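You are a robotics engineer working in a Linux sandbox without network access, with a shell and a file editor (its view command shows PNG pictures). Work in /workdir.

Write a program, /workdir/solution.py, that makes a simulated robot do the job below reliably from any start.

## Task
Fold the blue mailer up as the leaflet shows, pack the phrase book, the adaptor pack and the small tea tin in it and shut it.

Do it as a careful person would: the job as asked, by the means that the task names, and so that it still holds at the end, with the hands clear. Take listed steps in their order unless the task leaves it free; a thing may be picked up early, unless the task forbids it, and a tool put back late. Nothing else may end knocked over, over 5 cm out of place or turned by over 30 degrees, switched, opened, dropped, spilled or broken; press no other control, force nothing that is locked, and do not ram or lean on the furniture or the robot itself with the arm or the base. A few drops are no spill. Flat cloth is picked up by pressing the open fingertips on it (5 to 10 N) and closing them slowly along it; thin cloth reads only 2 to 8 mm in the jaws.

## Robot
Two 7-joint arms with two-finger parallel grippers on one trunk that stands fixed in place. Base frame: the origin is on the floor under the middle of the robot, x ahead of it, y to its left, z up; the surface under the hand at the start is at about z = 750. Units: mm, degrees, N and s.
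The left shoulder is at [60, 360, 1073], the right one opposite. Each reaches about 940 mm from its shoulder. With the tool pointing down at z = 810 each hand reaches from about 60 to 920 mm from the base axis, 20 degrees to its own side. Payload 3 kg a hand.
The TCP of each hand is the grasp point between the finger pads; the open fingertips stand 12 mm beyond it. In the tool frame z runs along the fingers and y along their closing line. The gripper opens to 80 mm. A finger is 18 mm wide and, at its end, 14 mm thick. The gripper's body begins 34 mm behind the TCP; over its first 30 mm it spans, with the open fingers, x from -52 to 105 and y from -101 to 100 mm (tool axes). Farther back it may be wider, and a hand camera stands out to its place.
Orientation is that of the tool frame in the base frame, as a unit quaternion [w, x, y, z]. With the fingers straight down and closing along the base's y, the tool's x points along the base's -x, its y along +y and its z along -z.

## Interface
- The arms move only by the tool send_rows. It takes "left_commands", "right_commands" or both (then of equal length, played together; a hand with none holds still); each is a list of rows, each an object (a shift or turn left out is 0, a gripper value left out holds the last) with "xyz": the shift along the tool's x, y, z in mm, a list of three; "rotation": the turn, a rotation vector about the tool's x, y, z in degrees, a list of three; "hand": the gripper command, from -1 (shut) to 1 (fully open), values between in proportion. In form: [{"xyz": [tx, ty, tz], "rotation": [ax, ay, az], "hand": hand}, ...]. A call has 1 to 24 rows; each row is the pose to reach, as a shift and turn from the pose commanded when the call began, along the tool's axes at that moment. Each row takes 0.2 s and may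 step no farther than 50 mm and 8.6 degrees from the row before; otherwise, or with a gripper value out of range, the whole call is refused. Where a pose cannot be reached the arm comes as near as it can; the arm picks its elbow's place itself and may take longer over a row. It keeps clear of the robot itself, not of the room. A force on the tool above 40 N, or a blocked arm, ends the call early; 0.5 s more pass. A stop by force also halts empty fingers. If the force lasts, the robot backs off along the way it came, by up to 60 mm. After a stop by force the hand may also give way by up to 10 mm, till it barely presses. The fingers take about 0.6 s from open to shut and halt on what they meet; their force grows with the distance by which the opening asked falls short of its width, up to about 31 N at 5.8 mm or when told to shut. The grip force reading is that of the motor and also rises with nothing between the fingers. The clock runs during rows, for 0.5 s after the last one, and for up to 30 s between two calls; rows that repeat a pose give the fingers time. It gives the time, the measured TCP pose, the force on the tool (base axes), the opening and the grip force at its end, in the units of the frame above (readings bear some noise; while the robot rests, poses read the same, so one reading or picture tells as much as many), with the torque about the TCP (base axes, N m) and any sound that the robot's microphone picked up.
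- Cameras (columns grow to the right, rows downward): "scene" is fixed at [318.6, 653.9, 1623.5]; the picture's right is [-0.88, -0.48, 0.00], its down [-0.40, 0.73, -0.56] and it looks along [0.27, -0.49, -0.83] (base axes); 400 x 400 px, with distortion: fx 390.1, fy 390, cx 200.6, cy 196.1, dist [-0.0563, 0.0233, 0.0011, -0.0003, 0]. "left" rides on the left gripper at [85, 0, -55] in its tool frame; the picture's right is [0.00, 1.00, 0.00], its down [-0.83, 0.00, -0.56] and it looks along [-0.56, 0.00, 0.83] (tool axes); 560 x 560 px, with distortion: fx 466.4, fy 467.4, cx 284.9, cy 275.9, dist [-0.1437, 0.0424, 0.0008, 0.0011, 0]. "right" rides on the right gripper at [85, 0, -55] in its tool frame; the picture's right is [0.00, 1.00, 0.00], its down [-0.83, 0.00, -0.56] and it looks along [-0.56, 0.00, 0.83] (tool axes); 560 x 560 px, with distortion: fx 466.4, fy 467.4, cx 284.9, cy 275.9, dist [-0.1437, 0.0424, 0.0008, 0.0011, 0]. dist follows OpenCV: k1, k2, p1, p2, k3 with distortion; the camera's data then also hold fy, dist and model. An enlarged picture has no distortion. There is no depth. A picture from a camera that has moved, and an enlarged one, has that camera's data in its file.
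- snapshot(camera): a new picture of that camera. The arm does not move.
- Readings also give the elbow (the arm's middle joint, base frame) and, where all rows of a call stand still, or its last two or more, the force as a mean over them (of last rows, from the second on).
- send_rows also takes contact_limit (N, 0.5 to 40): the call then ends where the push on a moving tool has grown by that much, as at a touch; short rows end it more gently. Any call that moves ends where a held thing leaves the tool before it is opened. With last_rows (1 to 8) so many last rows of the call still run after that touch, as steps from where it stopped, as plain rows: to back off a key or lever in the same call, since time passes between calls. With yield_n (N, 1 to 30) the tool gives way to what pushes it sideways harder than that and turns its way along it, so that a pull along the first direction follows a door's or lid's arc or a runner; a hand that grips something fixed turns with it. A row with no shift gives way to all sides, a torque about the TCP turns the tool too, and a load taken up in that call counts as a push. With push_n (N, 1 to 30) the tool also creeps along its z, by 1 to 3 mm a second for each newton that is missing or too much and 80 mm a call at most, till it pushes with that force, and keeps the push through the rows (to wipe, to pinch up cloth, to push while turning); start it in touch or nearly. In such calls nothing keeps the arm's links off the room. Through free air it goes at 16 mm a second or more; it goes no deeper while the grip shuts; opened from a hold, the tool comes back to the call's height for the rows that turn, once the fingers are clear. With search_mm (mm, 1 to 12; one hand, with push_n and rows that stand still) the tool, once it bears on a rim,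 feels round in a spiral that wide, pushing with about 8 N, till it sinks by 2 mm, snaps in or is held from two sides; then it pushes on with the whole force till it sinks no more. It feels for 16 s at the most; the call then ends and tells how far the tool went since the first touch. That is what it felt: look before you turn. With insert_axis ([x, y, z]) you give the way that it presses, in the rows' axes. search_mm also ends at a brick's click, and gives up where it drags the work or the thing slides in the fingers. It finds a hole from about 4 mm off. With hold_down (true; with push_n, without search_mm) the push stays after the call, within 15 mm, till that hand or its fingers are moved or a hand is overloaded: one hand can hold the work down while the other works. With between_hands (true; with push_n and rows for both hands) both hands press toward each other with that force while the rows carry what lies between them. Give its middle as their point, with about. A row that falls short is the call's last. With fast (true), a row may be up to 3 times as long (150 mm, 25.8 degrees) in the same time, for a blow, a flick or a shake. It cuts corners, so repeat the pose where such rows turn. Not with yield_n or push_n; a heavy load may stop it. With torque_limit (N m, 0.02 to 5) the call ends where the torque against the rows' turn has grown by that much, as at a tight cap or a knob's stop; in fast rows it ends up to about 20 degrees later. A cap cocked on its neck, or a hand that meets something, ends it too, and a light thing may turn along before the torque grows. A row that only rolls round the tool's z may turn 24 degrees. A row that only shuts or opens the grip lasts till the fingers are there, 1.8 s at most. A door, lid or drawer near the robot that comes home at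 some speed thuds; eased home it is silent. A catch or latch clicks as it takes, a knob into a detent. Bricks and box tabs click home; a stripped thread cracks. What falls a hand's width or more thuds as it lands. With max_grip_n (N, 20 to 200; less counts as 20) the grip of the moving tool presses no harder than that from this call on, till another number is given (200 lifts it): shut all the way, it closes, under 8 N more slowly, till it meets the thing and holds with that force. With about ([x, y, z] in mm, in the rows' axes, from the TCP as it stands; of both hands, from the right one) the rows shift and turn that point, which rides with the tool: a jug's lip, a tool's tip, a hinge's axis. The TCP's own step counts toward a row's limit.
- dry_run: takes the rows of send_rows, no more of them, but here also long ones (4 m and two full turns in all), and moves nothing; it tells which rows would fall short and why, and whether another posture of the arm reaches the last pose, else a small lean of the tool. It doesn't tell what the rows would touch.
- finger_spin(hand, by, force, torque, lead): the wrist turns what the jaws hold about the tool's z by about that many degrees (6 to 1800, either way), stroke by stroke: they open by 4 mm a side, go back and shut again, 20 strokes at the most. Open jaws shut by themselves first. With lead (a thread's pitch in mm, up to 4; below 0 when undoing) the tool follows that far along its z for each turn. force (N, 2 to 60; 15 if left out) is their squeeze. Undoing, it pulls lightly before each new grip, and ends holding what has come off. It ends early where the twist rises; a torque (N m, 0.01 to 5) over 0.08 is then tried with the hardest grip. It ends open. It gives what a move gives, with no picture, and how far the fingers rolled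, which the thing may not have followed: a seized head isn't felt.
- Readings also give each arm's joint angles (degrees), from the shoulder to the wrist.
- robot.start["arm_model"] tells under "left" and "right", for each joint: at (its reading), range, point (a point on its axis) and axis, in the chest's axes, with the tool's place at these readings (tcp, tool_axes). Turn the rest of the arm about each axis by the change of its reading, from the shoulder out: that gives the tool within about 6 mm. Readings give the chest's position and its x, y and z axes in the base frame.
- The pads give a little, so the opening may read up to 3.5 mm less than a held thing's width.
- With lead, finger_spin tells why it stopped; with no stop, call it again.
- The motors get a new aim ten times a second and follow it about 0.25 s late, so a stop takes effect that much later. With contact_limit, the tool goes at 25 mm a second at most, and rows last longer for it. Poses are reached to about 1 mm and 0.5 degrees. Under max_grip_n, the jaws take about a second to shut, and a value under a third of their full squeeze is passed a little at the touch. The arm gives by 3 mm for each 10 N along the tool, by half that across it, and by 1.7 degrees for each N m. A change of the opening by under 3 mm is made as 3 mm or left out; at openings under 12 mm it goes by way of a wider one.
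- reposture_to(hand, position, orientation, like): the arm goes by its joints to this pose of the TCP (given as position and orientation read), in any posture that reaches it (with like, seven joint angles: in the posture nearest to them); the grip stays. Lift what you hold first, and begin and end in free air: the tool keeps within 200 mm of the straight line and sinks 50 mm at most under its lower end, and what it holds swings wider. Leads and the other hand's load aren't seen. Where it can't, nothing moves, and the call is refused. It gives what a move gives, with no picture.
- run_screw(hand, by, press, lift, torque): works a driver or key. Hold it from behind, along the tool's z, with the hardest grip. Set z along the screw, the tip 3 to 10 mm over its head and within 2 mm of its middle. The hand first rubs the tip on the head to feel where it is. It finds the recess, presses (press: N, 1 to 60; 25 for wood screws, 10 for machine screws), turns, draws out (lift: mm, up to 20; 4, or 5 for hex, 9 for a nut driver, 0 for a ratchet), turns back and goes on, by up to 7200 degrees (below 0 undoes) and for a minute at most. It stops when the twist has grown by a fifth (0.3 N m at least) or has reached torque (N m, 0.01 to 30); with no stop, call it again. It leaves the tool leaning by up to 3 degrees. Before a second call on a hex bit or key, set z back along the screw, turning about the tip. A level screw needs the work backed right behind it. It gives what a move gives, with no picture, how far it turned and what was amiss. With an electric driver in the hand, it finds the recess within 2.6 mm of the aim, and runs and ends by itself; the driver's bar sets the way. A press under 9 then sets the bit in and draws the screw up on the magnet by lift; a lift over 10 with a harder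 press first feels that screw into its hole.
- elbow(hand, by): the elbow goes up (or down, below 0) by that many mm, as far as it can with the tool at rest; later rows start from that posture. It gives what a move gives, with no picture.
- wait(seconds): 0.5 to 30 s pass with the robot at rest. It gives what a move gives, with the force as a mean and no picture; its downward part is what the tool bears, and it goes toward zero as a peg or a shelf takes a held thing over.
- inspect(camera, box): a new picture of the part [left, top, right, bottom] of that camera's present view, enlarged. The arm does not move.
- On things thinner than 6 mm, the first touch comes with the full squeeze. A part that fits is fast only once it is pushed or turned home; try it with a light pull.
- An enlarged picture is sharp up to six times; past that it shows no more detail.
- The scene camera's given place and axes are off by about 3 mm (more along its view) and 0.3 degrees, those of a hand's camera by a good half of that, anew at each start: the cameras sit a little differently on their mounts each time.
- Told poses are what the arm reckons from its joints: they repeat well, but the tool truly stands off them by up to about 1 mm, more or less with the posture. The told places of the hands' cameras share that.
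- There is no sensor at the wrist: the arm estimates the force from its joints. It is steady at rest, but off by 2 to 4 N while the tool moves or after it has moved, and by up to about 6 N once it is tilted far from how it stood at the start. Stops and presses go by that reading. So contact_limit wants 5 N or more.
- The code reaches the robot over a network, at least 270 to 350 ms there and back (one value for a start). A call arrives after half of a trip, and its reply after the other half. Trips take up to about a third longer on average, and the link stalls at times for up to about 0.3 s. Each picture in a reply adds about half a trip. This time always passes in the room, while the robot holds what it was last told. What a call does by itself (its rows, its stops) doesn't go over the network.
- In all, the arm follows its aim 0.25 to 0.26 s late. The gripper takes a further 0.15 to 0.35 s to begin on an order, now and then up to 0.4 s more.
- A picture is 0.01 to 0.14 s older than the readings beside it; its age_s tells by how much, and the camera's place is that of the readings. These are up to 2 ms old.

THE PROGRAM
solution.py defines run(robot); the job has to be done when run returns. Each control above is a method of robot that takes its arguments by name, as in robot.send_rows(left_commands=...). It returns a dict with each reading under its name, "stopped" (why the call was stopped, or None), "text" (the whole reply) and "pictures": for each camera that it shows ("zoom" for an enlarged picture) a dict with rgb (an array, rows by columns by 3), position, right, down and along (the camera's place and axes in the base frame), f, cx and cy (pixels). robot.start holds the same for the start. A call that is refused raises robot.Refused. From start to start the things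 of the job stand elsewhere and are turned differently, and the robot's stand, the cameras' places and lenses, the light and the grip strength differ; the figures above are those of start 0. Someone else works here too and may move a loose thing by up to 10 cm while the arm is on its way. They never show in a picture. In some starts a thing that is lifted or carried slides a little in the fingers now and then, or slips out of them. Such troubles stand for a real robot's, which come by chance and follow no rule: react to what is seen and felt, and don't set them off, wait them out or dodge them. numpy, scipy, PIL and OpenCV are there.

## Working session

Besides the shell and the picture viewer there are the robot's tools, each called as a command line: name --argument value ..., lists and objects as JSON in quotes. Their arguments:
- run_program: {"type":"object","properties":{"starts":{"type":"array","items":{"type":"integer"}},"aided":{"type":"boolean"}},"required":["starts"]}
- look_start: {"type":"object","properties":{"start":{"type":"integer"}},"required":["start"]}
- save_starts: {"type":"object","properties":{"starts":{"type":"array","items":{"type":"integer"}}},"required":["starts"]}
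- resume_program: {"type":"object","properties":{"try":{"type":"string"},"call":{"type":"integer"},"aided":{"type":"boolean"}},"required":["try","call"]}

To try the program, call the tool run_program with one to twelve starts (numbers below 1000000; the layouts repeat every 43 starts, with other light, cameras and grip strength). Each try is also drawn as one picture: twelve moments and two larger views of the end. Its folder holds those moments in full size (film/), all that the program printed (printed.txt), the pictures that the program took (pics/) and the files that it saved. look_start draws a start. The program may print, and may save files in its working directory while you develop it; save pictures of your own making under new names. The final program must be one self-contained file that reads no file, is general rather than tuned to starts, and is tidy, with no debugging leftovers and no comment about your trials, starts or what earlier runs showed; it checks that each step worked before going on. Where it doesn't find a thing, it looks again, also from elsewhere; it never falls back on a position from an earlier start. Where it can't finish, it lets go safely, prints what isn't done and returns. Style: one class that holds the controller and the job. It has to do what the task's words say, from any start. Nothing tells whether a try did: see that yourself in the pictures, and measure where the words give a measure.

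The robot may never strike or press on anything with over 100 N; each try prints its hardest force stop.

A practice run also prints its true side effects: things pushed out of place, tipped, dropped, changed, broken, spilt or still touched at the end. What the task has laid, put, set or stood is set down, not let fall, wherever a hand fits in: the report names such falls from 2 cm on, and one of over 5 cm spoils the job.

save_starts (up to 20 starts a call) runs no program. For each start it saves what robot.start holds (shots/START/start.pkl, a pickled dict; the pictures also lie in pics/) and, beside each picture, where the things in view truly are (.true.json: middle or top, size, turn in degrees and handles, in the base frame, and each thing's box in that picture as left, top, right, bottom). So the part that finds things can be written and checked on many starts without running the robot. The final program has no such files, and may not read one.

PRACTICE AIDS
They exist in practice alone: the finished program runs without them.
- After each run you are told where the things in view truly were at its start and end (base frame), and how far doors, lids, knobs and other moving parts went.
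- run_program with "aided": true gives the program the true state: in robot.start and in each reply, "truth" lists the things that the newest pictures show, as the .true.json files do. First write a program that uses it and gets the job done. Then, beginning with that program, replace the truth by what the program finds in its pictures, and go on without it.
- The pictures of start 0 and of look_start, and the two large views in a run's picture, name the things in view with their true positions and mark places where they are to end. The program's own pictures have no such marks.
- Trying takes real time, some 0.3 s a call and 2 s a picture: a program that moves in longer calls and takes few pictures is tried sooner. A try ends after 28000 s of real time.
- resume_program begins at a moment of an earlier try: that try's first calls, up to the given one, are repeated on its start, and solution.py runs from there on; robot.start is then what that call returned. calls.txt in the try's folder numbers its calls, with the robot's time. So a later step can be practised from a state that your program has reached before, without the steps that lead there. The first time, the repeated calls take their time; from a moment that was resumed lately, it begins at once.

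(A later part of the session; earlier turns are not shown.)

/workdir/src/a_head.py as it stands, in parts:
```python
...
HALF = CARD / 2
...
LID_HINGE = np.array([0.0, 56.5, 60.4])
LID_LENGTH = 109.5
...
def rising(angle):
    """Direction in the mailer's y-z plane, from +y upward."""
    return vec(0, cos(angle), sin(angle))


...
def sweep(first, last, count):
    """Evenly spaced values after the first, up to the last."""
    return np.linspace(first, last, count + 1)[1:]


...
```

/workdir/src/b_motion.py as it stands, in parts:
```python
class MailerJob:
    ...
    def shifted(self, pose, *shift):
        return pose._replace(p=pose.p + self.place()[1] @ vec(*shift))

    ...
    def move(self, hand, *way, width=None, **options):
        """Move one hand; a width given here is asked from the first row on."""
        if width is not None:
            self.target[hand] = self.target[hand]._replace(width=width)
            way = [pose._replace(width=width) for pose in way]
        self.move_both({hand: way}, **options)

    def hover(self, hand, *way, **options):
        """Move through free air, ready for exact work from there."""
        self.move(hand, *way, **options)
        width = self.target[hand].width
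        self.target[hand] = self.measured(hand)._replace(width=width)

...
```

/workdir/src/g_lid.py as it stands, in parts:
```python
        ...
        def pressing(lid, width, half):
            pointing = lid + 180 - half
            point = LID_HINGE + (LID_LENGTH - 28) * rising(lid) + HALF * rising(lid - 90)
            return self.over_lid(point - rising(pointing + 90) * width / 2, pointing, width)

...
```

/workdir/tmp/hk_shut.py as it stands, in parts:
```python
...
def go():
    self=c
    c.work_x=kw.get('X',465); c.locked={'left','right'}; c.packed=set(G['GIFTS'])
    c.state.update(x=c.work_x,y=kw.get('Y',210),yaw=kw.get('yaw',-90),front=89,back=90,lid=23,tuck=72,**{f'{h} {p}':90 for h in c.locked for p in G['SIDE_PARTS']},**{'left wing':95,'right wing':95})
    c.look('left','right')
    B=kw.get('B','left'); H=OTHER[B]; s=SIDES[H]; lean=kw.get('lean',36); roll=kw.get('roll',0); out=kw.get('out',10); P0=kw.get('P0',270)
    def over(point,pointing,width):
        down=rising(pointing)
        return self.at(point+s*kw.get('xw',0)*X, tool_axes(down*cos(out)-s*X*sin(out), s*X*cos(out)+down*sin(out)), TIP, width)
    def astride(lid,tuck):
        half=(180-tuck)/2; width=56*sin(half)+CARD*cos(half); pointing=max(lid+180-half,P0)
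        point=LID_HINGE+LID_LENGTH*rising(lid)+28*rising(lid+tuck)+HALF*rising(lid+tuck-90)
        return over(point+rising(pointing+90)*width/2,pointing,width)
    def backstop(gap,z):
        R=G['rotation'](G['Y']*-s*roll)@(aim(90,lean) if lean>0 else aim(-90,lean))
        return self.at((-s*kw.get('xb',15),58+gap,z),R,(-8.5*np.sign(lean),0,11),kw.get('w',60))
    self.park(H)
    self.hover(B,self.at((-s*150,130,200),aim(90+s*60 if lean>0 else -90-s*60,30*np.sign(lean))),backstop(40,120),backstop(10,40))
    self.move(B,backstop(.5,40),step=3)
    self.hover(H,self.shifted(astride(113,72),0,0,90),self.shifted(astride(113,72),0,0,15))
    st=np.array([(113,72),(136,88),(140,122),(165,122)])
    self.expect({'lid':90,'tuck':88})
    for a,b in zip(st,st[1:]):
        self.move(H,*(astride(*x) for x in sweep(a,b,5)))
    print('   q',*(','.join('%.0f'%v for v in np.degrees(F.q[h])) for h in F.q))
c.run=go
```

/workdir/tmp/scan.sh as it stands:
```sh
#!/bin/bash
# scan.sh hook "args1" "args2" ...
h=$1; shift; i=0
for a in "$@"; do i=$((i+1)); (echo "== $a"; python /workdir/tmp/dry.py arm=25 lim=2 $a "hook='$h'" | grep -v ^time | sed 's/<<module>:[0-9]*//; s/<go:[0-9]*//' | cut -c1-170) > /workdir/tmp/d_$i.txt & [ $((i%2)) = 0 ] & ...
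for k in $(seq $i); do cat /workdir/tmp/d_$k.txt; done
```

```bash
cd /workdir; cat tmp/dry.py; cat tmp/lg.sh
```

```text
"""offline check of src/: clearances (hand-hand, table, panels) and reach.  args: X=465 only=(names) draw=((func,line),..)"""
import sys,pickle,glob; sys.path.insert(0,'/workdir/tmp')
import numpy as np, geo, kin, caps
from scipy.spatial.transform import Rotation as Rot
kw={a.split('=')[0]:eval(a.split('=',1)[1]) for a in sys.argv[1:]}
src=''.join(open(f).read() for f in sorted(glob.glob('/workdir/src/[a-y]_*.py'))); LINES=src.split('\n')
G={}; exec(compile(src,'sol','exec'),G); J=G['MailerJob']
st=pickle.load(open('/workdir/shots/18/start.pkl','rb'))
NAME={'front':'fw','back':'bw','lid':'l','tuck':'tf',**{f'{h} {a}':h[0]+b for h in('left','right') for a,b in (('front ear','fe'),('back ear','be'),('wall','ow'),('top','wt'),('inner','iw'),('wing','lw'))}}
class Fake:
    Refused=KeyError
    def __init__(s):
        s.arm={h:kin.Arm(st,h) for h in ('left','right')}; s.q={h:s.arm[h].q0.copy() for h in s.arm}; s.gf={h:0 for h in s.arm}
        q=lambda v:Rot.from_quat([*v[1:],v[0]]).as_matrix()
        s.P={h:[np.array(st[h+'_position']),q(st[h+'_orientation']),80.] for h in s.arm}; s.start=s.rd(); s.t=0; s.n=0; s.ims=[]; s.Q={}; s.on=True
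    def rd(s):
        L={'stopped':None,'text':'heard click'}
        for h,(p,R,w) in s.P.items():
            x,y,z,q=Rot.from_matrix(R).as_quat(); L.update({h+'_position':list(p),h+'_orientation':[q,x,y,z],h+'_width':max(w,2.6),h+'_wrist_force':[0,0,0],h+'_grasp_force':20*(w<1),h+'_elbow':[0,0,0],h+'_joint angles':np.degrees(s.q[h]).tolist()})
        return L
    def send_rows(s,left_commands=None,right_commands=None,**k):
        rows={h:r for h,r in (('left',left_commands),('right',right_commands)) if r}; P0={h:list(s.P[h]) for h in rows}; c=s.c; W={}
        f=sys._getframe(1); chain=[]
        while f and f.f_code.co_name not in('ensure','run'):
            if f.f_code.co_name not in('<listcomp>','move','move_both','hover','grip','pinch','<lambda>','look_'): chain.append((f.f_code.co_name,f.f_lineno))
            f=f.f_back
        show=not kw.get('only') or any(n in kw['only'] for n,_ in chain)
        def note(k,v,j):
            if k not in W or v<W[k][0]: W[k]=(v,j)
        n=len(next(iter(rows.values()))); s.t+=.85+.2*n; s.n+=1; now={NAME[k]:c.state[k] for k in NAME}
        moving={NAME[k] for k in c.unsure if abs(now[NAME[k]]-s.Q.get(NAME[k],0))>3} if chain[0][0]!='look' else set()
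        for _ in range(4): moving|={k for k,v in geo.PAN.items() if v[0] in moving}
        o,M=c.place()
        for j in range(n):
            for h,r in rows.items():
                p,R,w=P0[h]; r=r[j]; s.P[h]=[p+R@np.array(r['xyz']),R@G['rotation'](np.array(r['rotation'])),(r['hand']+1)*40 if 'hand' in r else s.P[h][2]]
                s.q[h],e=s.arm[h].ik(*s.P[h][:2],s.q[h],it=25); lim=s.arm[h].lim; m=np.degrees(np.minimum(s.q[h]-lim[:,0],lim[:,1]-s.q[h]))
                if e>2: note(h[0]+'REACH',-e,j)
                if m.min()<4: note(h[0]+'J%d'%(m.argmin()+1),m.min(),j)
            if not show: continue
            d,a_,b_=caps.gap(s.q['left'],s.q['right'])
            if d<kw.get('arm',30): note('ARM '+a_+'/'+b_,d,j)
            H=[(M.T@(p-o),M.T@R,w) for p,R,w in s.P.values()]
            for k_,d in geo.clear(now,H,16).items():
                own=k_[2][:2]!='o.'
                if own and (d>kw.get('lim',5) or k_[2] in moving or 'lr'[k_[0]] not in [h[0] for h in rows] or chain[0][0] in('drag','turn_round')): continue
                if own and k_[1][:3] in('tip','mid','up+','up-') and (d>-5.5 or chain[0][0] in ('pin','lift_edge','let_go')) and chain[0][0] not in('look','park') and not kw.get('tips'): continue
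                note('lr'[k_[0]]+'.'+k_[1]+'/'+k_[2],d,j)
        if kw.get('j') and show and n>kw['j']: W['q'+' '.join(','.join('%.0f'%v for v in np.degrees(s.q[h])) for h in s.q)]=(0,0)
        if W and show: print('<'.join(f'{a}:{b}' for a,b in chain),' '.join(f'{k}:{v:.0f}@{j}' for k,(v,j) in sorted(W.items())))
        if chain[0][1] in kw.get('draw',()): s.ims.append(geo.draw({**now,**kw.get('q',{})},H,**kw.get('view',{})))
        return s.rd()
    def wait(s,seconds): s.t+=seconds+.35; return s.rd()
    def elbow(s,hand,by):
        a=s.arm[hand]; q=s.q[hand]
        for _ in range(60):
            t,Q,P,Z=a.fk(q); n=np.linalg.svd(np.r_[np.cross(Z,t-P).T/300,Z.T])[2][-1]; g=(a.fk(q+.01*n)[2][3,2]-P[3,2])/.01
            q2,e=a.ik(*s.P[hand][:2],q+n*np.clip(g/600,-.08,.08),it=5)
            if e<1: q=q2
        s.q[hand]=q; return s.rd()
    def reposture_to(s,hand,position,orientation,like):
        s.P[hand][:2]=np.array(position),Rot.from_quat([*orientation[1:],orientation[0]]).as_matrix()
        s.q[hand],e=s.arm[hand].ik(*s.P[hand][:2],np.radians(like),it=200); s.t+=2; return s.rd()
F=Fake()
class Dry(J):
    def picture(s,h): F.t+=.5; return None
    def fit(s,views,start,*a,**k): F.Q={NAME[k]:s.state[k] for k in NAME}; return dict(start),1
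    def refit(s,views): return (dict(s.state) if s.state['x'] else {**s.state,**dict(zip(('x','y','yaw'),kw.get('at',(560,50,-100))))}),1
    def choose_work_place(s): s.work_x=kw.get('X',465)
    def spot(s,name,view,centre,half,foot):
        if half==30: return None
        return np.array([*centre[:2],0]) if half==70 else np.array(kw.get('item',(600,-280,60.)))
    def check_hold(s,name): pass
c=F.c=Dry(F)
if 'hook' in kw: exec(open(kw['hook']).read())
c.run(); print('time %.0f calls %d'%(F.t,F.n))
if F.ims: geo.cv2.imwrite('/workdir/tmp/o.png',np.hstack(F.ims))
#!/bin/bash
# lg.sh RUN [from] [to]   (env S=start suffix, W=width, ALL=1, K=keep regex)
f=$(ls -d /workdir/runs/$(printf %03d $1)_*${S}| head -1)/dev.txt
awk -v a=${2:-0} -v b=${3:-99999} -v all=${ALL:-0} -v k="${K:-.}" '{ if ($1 ~ /^[0-9]+$/) n=$1; if (n<a || n>b) next; if ($0 ~ /STOP|short by|REFUSED|heard|^##/) {print; next}; if (!all && $3 ~ /^(park|overhead|look|let_go|back_off|pin|unwind|wait|calibrate)[:_]/) next; if ($0 ~ k) print }' $f | sed 's/<step:[0-9]*//; s/  */ /g; s/-0,/0,/g; s/,-0 /,0 /g; s/ ([0-9.]*s)$//; s/stopped in //; s/ (the readings are.*//; s/ out of reach, approached as far as the arm can//' | uniq | cut -c1-${W:-170}
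```

View /workdir/start0/pics/000_scene.png

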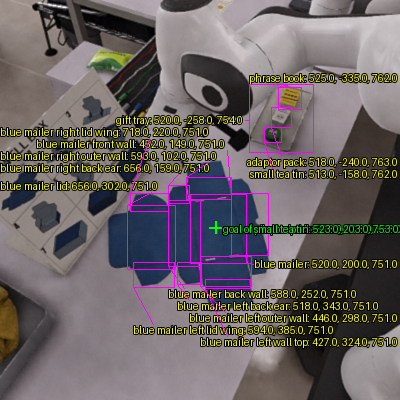

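```bash
cd /workdir && python tmp/mk.py from=87:389 "goal=set the wings" "until=shut the lid"
```

```text
resume 087_start27 call 389 set the wings
```

resume_program --try "087_start27" --call 389 --aided true

```text
start 27: the program ran to its end; ended at 898 s after 18 calls; force stops 0; side effects: none; picture: runs/088_start27/film.png
truly, at the start (base frame, mm): blue mailer middle [538.0, -7.0, 751.0], turned -91.0 degrees; phrase book middle [520.0, -345.0, 762.0], turned 121.0 degrees; blue mailer inside top [542.0, -7.0, 753.0], turned -91.0 degrees; adaptor pack middle [604.0, -299.0, 763.0], turned 114.0 degrees; small tea tin middle [676.0, -260.0, 762.0], turned 118.0 degrees; gift tray middle [589.0, -308.0, 754.0], turned 118.0 degrees; blue mailer right inner wall middle [533.0, -194.0, 751.0], turned to 0.0 degrees (shut 90.0, open 0.0); blue mailer left outer wall middle [541.0, 115.0, 751.0], turned to -0.0 degrees (shut 90.0, open 0.0); blue mailer right wall top middle [534.0, -162.0, 751.0], turned to 0.0 degrees (shut 90.0, open 0.0); blue mailer left back ear middle [625.0, 105.0, 751.0], turned to 0.0 degrees (shut 90.0, open 0.0); blue mailer left wall top middle [541.0, 147.0, 751.0], turned to 0.0 degrees (shut 90.0, open 0.0); blue mailer left inner wall middle [542.0, 179.0, 751.0], turned to 0.0 degrees (shut 90.0, open 0.0); blue mailer right front ear middle [451.0, -120.0, 751.0], turned to -0.0 degrees (shut 90.0, open 0.0); blue mailer left front ear middle [456.0, 110.0, 751.0], turned to -0.0 degrees (shut 90.0, open 0.0); blue mailer right outer wall middle [535.0, -130.0, 751.0], turned to -0.0 degrees (shut 90.0, open 0.0); blue mailer back wall middle [623.0, -10.0, 751.0], turned to -0.0 degrees (shut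 90.0, open 0.0)
truly, at the end (base frame, mm): blue mailer middle [458.0, 203.0, 751.0], turned -83.0 degrees; phrase book middle [456.0, 171.0, 761.0], turned 97.0 degrees; adaptor pack middle [449.0, 237.0, 762.0], turned 97.0 degrees; small tea tin middle [454.0, 177.0, 777.0], turned 125.0 degrees; blue mailer right lid wing middle [486.0, 125.0, 856.0], turned to 92.7 degrees (shut 90.0, open 0.0); blue mailer left lid wing middle [466.0, 286.0, 856.0], turned to 91.9 degrees (shut 90.0, open 0.0); blue mailer tuck flap middle [454.0, 203.0, 914.0], turned to 71.4 degrees (shut 90.0, open 0.0); blue mailer right wall top middle [469.0, 114.0, 810.0], turned to 87.6 degrees (shut 90.0, open 0.0); blue mailer left wall top middle [447.0, 293.0, 810.0], turned to 87.5 degrees (shut 90.0, open 0.0); blue mailer lid middle [496.0, 208.0, 862.0], turned to 16.7 degrees (shut 90.0, open 0.0); blue mailer right outer wall middle [469.0, 111.0, 781.0], turned to 89.5 degrees (shut 90.0, open 0.0); blue mailer right inner wall middle [468.0, 118.0, 781.0], turned to 91.7 degrees (shut 90.0, open 0.0); blue mailer right front ear middle [437.0, 110.0, 779.0], turned to 89.5 degrees (shut 90.0, open 0.0); blue mailer left outer wall middle [446.0, 296.0, 781.0], turned to 89.5 degrees (shut 90.0, open 0.0); blue mailer left inner wall middle [447.0, 289.0, 781.0], turned to 91.8 degrees (shut 90.0, open 0.0); blue mailer left front ear middle [415.0, 289.0, 779.0], turned to 89.5 degrees (shut 90.0, open 0.0)
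truly, parts that move: blue mailer right inner wall turns from 90 (shut) to 0 (open) degrees: 0 at the start, 0 to 91.7 on the way, 91.7 at the end; blue mailer left outer wall turns from 90 (shut) to 0 (open) degrees: -0 at the start, -0 to 89.5 on the way, 89.5 at the end; blue mailer right wall top turns from 90 (shut) to 0 (open) degrees: 0 at the start, 0 to 87.6 on the way, 87.6 at the end; blue mailer left back ear turns from 90 (shut) to 0 (open) degrees: 0 at the start, 0 to 89.5 on the way, 89.5 at the end; blue mailer left wall top turns from 90 (shut) to 0 (open) degrees: 0 at the start, 0 to 87.5 on the way, 87.5 at the end; blue mailer left inner wall turns from 90 (shut) to 0 (open) degrees: 0 at the start, 0 to 91.8 on the way, 91.8 at the end; blue mailer right front ear turns from 90 (shut) to 0 (open) degrees: -0 at the start, -0 to 89.5 on the way, 89.5 at the end; blue mailer left front ear turns from 90 (shut) to 0 (open) degrees: -0 at the start, -0 to 89.5 on the way, 89.5 at the end
calls 407 time 896.6
```

```bash
cd /workdir && ALL=1 W=200 tmp/lg.sh 88; grep -n "def closing\|def close\|def wedge" -A32 tmp/st.py | head -90
```

```text
## set the wings after call 389 25,-18,-33,146,0,51,-97 41,14,1,130,0,36,35
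390 851s look:549<set_wings:1086 L11 e0,0,-1 F0,1,-2 w80.0 g0 R11 e0,0,-1 F-1,0,-1 w77.8 g0 | 1,1,0,0,0 l=-29 tf=72 llw=64 rlw=64
391 852s unwind:292<look:551 elbow 26,-15,-33,138,2,56,-97 > 26,-15,-33,138,2,56,-97 | 1,1,0,0,0 l=-29 tf=72 llw=64 rlw=64
 FIT 393 lr share 0.81 -1.9,-1.3,-0.0
394 857s set_wings:1099 L12 e1,0,0 F0,1,0 w40.0 g0 | 2,1,0,0,0 fw=90 bw=91 l=-29 tf=72 llw=64 rlw=64
395 860s set_wings:1099 R12 e0,0,1 F3,-2,-1 w40.0 g0 | 2,1,0,0,0 l=-29 tf=72 llw=64 rlw=64
396 864s set_wings:1101 L12 e0,0,0 F-2,2,-1 w40.2 g0 R12 e1,0,-1 F5,-2,0 w40.2 g1 | 1,1,0,0,0 bw=91 l=-32 tf=72 llw=118 rlw=120
397 867s set_wings:1102 L7 e-1,0,0 F-3,1,-2 w15.6 g1 R7 e1,1,-1 F6,-3,0 w15.6 g0 | 2,1,1,0,0 bw=91 l=-29 tf=72 llw=153 rlw=155
398 873s set_wings:1104 L18 e0,0,0 F0,2,1 w15.6 g2 R18 e0,0,0 F3,-2,2 w15.6 g2 | 1,-5,0,0,0 l=45 llw=154 rlw=155
399 878s wait:305<set_wings:1105 wait | 1,-5,0,0,0 l=45 llw=154 rlw=155
400 880s set_wings:1106 L6 e0,0,0 F-1,2,-3 w15.6 g1 R6 e0,0,-1 F2,-2,-2 w15.6 g1 | 1,-4,2,-1,2 l=18 tf=71 llw=154 rlw=156
401 883s set_wings:1107 L10 e0,0,0 F1,2,-1 w32.8 g0 R10 e0,1,0 F1,-2,-1 w30.8 g0 | 1,-5,0,0,0 llw=92 rlw=93
402 886s set_wings:1109 L8 e1,0,-1 F-1,0,1 w39.8 g0 R8 e0,0,0 F0,0,-2 w39.8 g0 | 1,-5,0,0,0 l=17 tf=71 llw=92 rlw=93
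403 887s look:549<set_wings:1110 L3 e0,0,0 F0,0,0 w80.0 g0 R3 e0,1,-1 F0,0,-1 w80.0 g0 | 1,-5,0,0,0 l=17 tf=71 llw=92 rlw=93
404 895s unwind:288<look:551 reposture_to -139,27,132,143,-12,57,-86 > 60,-43,-64,142,-32,63,-71 | 1,-5,0,0,0 l=17 tf=71 llw=92 rlw=93
405 897s unwind:292<look:551 elbow 60,-43,-64,142,-32,63,-71 > 22,-21,-29,144,0,56,-96 | 1,-5,0,0,0 l=17 tf=71 llw=92 rlw=93
 FIT 407 lr share 0.81 -1.6,-1.7,-0.0 l=18/17 llw=94/92 rlw=93/93
160:def wedge(c,apex,a,m,n,half,lam,r,w,clear,flip=-1):
161-    b=m*cos(half)+n*sin(half); k=n*cos(half)-m*sin(half); z=b*sin(lam)-a*cos(lam)
162-    return frame(c,apex+m*r-n*(1.45+clear)+k*w/2,z,flip*(a*sin(lam)+b*cos(lam)),(0,0,12),w)
163-def side(c,s,a,r,w,clear=0,dz=0): return wedge(c,HINGE+A(s*82,0,dz)+68*V(a),V(a),A(-s,0,0),V(a+90),17,72,r,w,clear)
164-def capture(c,end=134):
165-    c.truth(); a0=90+c.Q['l']; c.expect(skip='llw rlw')
166-    for h,s in (('left',-1),('right',1)):
167-        p,R,w=side(c,s,a0,-45,40,6); c.go(h,(p+c.M@A(s*40,-20,110),c.tool(90-90*s,30),40),(p+c.M@A(s*20,0,50),R),(p,R),tag='side'); c.post()
168-    two=lambda L,tag,**k:c.go2([side(c,-1,*v) for v in L],[side(c,1,*v) for v in L],tag,**k)
169-    two([(a0,r,40,6) for r in np.linspace(-40,28,12)],'in')
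170-    two([(a0,28,w,k) for w,k in ((36,4),(32,2),(28,1),(24,0),(20,0),(20,0))],'fold')
171-    c.go2(*[[side(c,s,a0,28,20)[:2]+(0,)]*3 for s in (-1,1)],'pinch',max_grip_n=200)
172-    if c.dry:
173-        for h in c.P: c.grip(h,20)
174-    for p,q in ((a0,95),(95,115),(115,end)):
175-        c.expect(skip='llw rlw l tf'); c.go2(*[[side(c,s,a,28,20,0,-2)[:2] for a in np.linspace(p,q,7)[1:]] for s in (-1,1)],'a%d'%q)
176-    c.expect(l=end-90,skip='llw rlw'); c.post()
177-def leave(c,h,s,a):
178-    c.go(h,*[side(c,s,a,28,w,k) for w,k in ((24,1),(28,2),(30,3))],side(c,s,a,10,32,4),side(c,s,a,-40,32,6),step=10,tag='leave')
179-    p,R,w=c.P[h]; c.go(h,(p+c.M@A(s*20,0,50),R),(p+c.M@A(s*50,0,130),c.tool(90-90*s,30)))
180-def shut(c,a0=134,x=0):
181-    h='right'; leave(c,h,1,a0); c.expect(rlw=88,skip='llw tf')
182-    def P(a,r,w,k=0,half=25,d=(0,0,0)):
183-        p,R,w=wedge(c,HINGE+A(x,0,0)+109.5*V(a)+d,A(1,0,0),-V(a),V(a+90),half,80,r,w,k,1); return p,R,w
184-    c.go(h,P(a0,-30,45,5,d=(20,-10,50)),P(a0,-30,45,5),tag='front'); c.post()
185-    c.go(h,*[P(a0,r,45,k) for r,k in zip(np.linspace(-25,28,8),(5,5,5,5,4,3,2,1))],tag='in')
186-    c.go(h,*[P(a0,28,w) for w in (41,37,33,29,25,25)],tag='fold')
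187-    leave(c,'left',-1,a0); c.expect(skip='llw rlw tf l')
188-    for p,q in ((a0,150),(150,163)): c.go(h,*[P(a,28,25) for a in np.linspace(p,q,6)[1:]],tag='a%d'%q)
189-    c.post(); c.go(h,*[P(163,28,w,0,f) for w,f in zip(np.linspace(25,42,8)[1:],np.linspace(25,65,8)[1:])],tag='free')
190-    c.go(h,*[P(a,28,42,0,65+(a-163)*.8) for a in (166,169,172,175,178)],tag='a178')
191-    for a in (181,184,187): c.go(h,P(a,28,42,0,78),tag='a%d'%a)
192-    p,R,w=c.P[h]; c.go(h,(p+A(0,0,60),R),tag='up')
```

View /workdir/runs/088_start27/film.png

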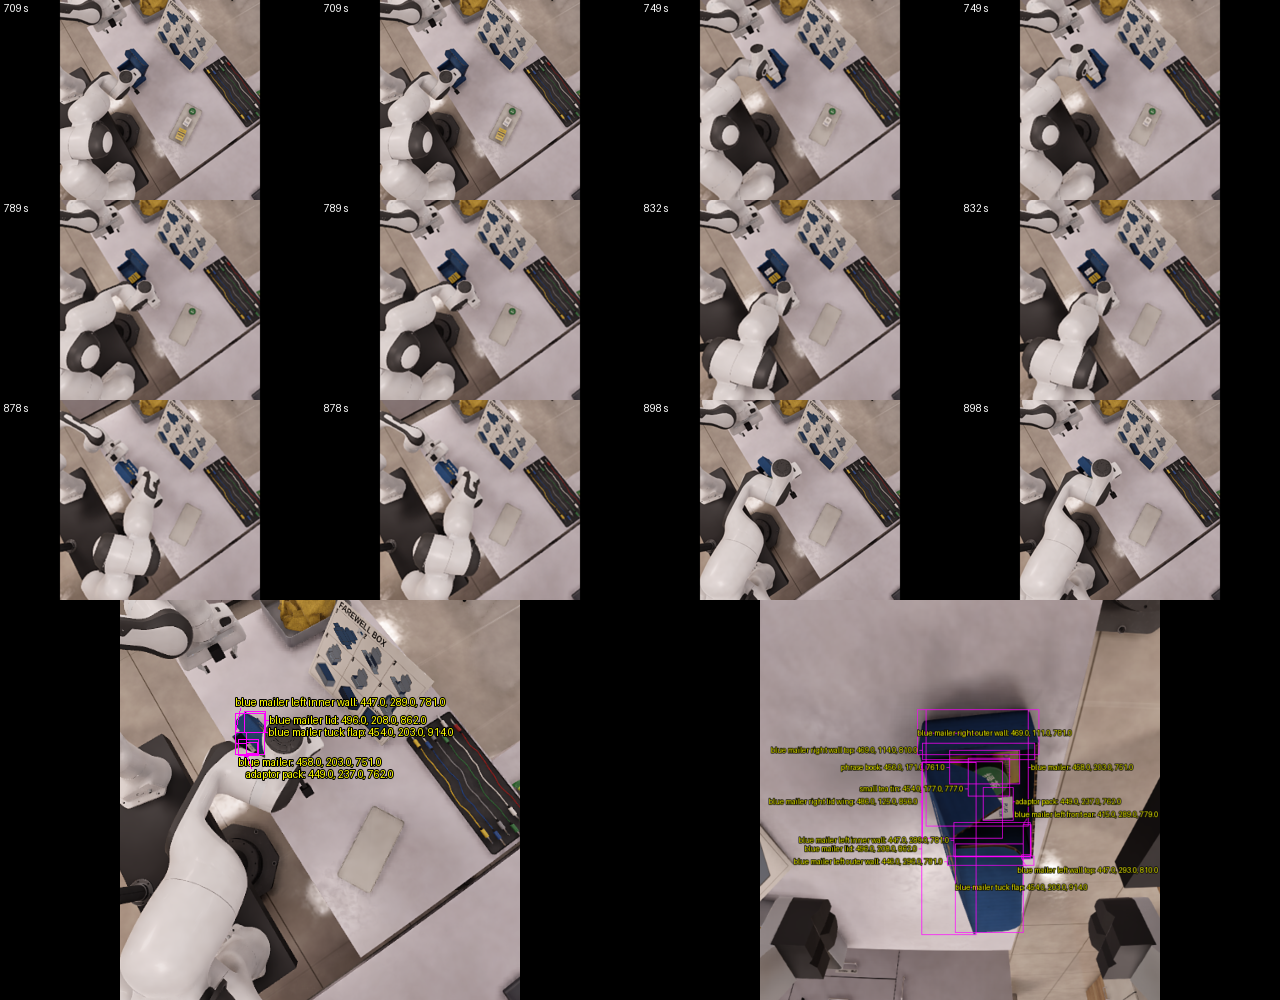

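```bash
cd /workdir && export OMP_NUM_THREADS=1 && python - <<'E'
s=open('tmp/hk_shut.py').read()
s=s.replace("lid=23,tuck=72","lid=17,tuck=72").replace("113,72","107,72")
s=s.replace("self.hover(H,self.shifted(astride(107,72),0,0,90),self.shifted(astride(107,72),0,0,15))",
"self.hover(H,self.shifted(astride(107,72),90,-40,50),self.shifted(astride(107,72),10,-8,12))")
s=s.replace("    print('   q'","""    def pressing(lid,width,half):
        pointing=lid+180-half
        point=LID_HINGE+(LID_LENGTH-28)*rising(lid)+HALF*rising(lid-90)
        return over(point-rising(pointing+90)*width/2,pointing,width)
    self.move(H, *(pressing(165, *jaws) for jaws in sweep((30, 29), (42, 66), 7)))
    self.move(H, *(pressing(angle, 42, min(angle - 100, 78)) for angle in sweep(165, 187, 8)))
    self.move(H, self.shifted(self.target[H], 30, -20, 60))
    print('   q'""")
open('tmp/hk_shut.py','w').write(s)
E
A="lean=-50 roll=15 out=20 P0=295 xb=25 xw=10"; tmp/scan.sh tmp/hk_shut.py "$A" "$A X=565" "$A yaw=-82" "$A yaw=-98"
```

```text
== lean=-50 roll=15 out=20 P0=295 xb=25 xw=10
   q 16,46,-9,96,21,90,-11 45,27,7,123,-56,5,11
== lean=-50 roll=15 out=20 P0=295 xb=25 xw=10 X=565
go:19 lJ2:0@17 lJ4:0@16 lREACH:-71@17
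go:20 lJ2:0@0 lREACH:-79@3
go:21 ARM blade/fing:24@10
go:25 ARM blade/body:17@2
go:25 ARM blade/body:19@0
go:25 ARM blade/body:23@0
   q 6,99,2,6,18,136,6 33,34,14,113,-41,8,-11
== lean=-50 roll=15 out=20 P0=295 xb=25 xw=10 yaw=-82
   q 14,44,-9,100,25,87,-8 41,27,9,126,-44,1,-9
== lean=-50 roll=15 out=20 P0=295 xb=25 xw=10 yaw=-98
go:21 ARM blade/body:20@10
   q 18,48,-9,93,17,92,-14 36,28,18,120,-68,14,29
```

```bash
cd /workdir && cat tmp/kin.py tmp/caps.py; grep -n "^def \|^[A-Z]*=" tmp/geo.py; sed -n '/^def clear/,/^def draw/p' tmp/geo.py; sed -n '/^def hand/,/^def [a-gi-z]/p' tmp/geo.py
```

```text
import numpy as np, pickle
from scipy.spatial.transform import Rotation as Rot
def rot(ax,a):
    K=np.array([[0,-ax[2],ax[1]],[ax[2],0,-ax[0]],[-ax[1],ax[0],0]]); return np.eye(3)+np.sin(a)*K+(1-np.cos(a))*K@K
class Arm:
    def __init__(s,start,h):
        m=start['arm_model'][h]; s.q0=np.radians(m['at']); s.lim=np.radians(m['range'])
        C=np.array(start['chest axes']).T; o=np.array(start['chest position'])
        s.pt=np.array(m['point'])@C.T+o; s.ax=np.array(m['axis'])@C.T; s.ax/=np.linalg.norm(s.ax,axis=1)[:,None]
        s.tcp=C@np.array(m['tcp'])+o; s.R=C@np.array(m['tool_axes']).T
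    def fk(s,q):
        R=np.eye(3); t=np.zeros(3); P=[];Z=[]
        for i in range(7):
            p=R@s.pt[i]+t; z=R@s.ax[i]; P.append(p); Z.append(z)
            r=rot(z,q[i]-s.q0[i]); R=r@R; t=r@(t-p)+p
        return R@s.tcp+t,R@s.R,np.array(P),np.array(Z)
    def ik(s,p,R,q,it=60,rest=None):
        q=q.copy()
        for _ in range(it):
            t,Q,P,Z=s.fk(q); e=np.r_[(p-t)/300,Rot.from_matrix(R@Q.T).as_rotvec()]
            J=np.r_[np.cross(Z,t-P).T/300,Z.T]; Ji=J.T@np.linalg.inv(J@J.T+1e-3*np.eye(6))
            mid=s.lim.mean(1); half=(s.lim[:,1]-s.lim[:,0])/2; u=(q-mid)/half
            d=Ji@e+(np.eye(7)-Ji@J)@(-.1*u**7)
            d*=min(1,.3/max(abs(d).max(),1e-9)); q=np.clip(q+d,s.lim[:,0],s.lim[:,1])
            if np.linalg.norm(e)<1e-3: break
        return q,np.linalg.norm(e)*300
import sys,pickle; sys.path.insert(0,'/workdir/tmp')
import numpy as np, kin
from scipy.spatial.transform import Rotation as Rot
st=pickle.load(open('/workdir/shots/18/start.pkl','rb')); ARM={h:kin.Arm(st,h) for h in ('left','right')}
def caps(h,q,sg):
    p,R,P,Z=ARM[h].fk(q); W=P[5]; f=W-P[3]; z5=Z[4]*np.sign(Z[4]@f); b=Z[5]*sg; z=R[:,2]; x=R[:,0]; y=R[:,1]
    J=p+z*((W-p)@z)
    return {'elbow':(P[3]-Z[3]*60,P[3]+Z[3]*60,55),'fore':(W-z5*300,W-z5*170,58),'blade':(W-z5*170+b*50,W+b*85,38),'boss':(W+b*60,W+b*85,48),'l6':(W,J,48),'j7':(J-z*15,p-z*110,45),
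      'body':(p-z*70-y*70,p-z*70+y*70,32),'cam':(p-z*60,p-z*62+x*90,20),'fing':(p-z*40,p,20)}
def seg(a,b,c,d):
    t=np.linspace(0,1,15)[:,None]; return np.linalg.norm((a+(b-a)*t)[:,None]-(c+(d-c)*t)[None],axis=2).min()
def gap(ql,qr,sl=-1,sr=1):
    A=caps('left',ql,sl); B=caps('right',qr,sr)
    return min((seg(*a[:2],*b[:2])-a[2]-b[2],k,j) for k,a in A.items() for j,b in B.items())
if __name__=='__main__':
    D=pickle.load(open('/workdir/runs/066_start18/probe.pkl','rb'))
    for sl,sr in ((1,1),(1,-1),(-1,1),(-1,-1)):
        g=[(gap(np.radians(o['left_joint angles']),np.radians(o['right_joint angles']),sl,sr),'meet' in o['text']) for o in D]
        print(sl,sr,'meet:',['%.0f %s/%s'%a for a,m in g if m],'free:',['%.0f %s/%s'%a for a,m in sorted(g) if not m][:7])
        print('   060',gap(np.radians([31,11,-8,157,70,14,-132]),np.radians([44,20,2,130,10,11,6]),sl,sr))
3:T=2.9
4:def mir(P): return [(-x,y) for x,y in P][::-1]
5:def sym(P): return P+mir(P)
6:PAN={'floor':(None,None,None,sym([(93,-56.5),(93,56.5)])),
21:def frames(q):
28:def polys(q):
31:SAMP={}
37:def boxes(w):
43:def sd(P,a,b):
45:def corners(a,b): return np.array([[(a,b)[i>>k&1][k] for k in range(3)] for i in range(8)])
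46:def surf(a,b,n=7):
49:def clear(q,hands,lim=12):
70:def worst(states,lim=10):
76:def draw(q,hands,az=-60,el=25,S=400,sc=.9,c=(0,20,80)):
def clear(q,hands,lim=12):
    """hands: list of (p,R,w) in the mailer frame; returns {(hand,part,other):distance} under lim"""
    F=frames(q); out={}
    for i,(p,R,w) in enumerate(hands):
        B=boxes(w)
        for n in PAN:
            P=(SAMP[n]@F[n][0].T+F[n][1]-p)@R
            for k,(a,b) in B.items():
                d=sd(P,a,b).min()-T/2
                if d<lim: out[i,k,n]=d
        for k,(a,b) in B.items():
            d=(corners(a,b)@R.T+p)[:,2].min()
            if d<lim: out[i,k,'table']=d
        if i==0 and len(hands)>1:
            p2,R2,w2=hands[1]
            for k2,(a2,b2) in boxes(w2).items():
                P=(surf(a2,b2)@R2.T+p2-p)@R
                for k,(a,b) in B.items():
                    d=sd(P,a,b).min()
                    if d<lim: out[i,k,'o.'+k2]=d
    return out
def worst(states,lim=10):
    W={}
    for j,(q,hands) in enumerate(states):
        for k,d in clear(q,hands,lim).items():
            if k not in W or d<W[k][0]: W[k]=(d,j)
    return ' '.join(f'{k[0]}{k[1]}/{k[2]}:{d:.0f}@{j}' for k,(d,j) in sorted(W.items()))
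def draw(q,hands,az=-60,el=25,S=400,sc=.9,c=(0,20,80)):
```

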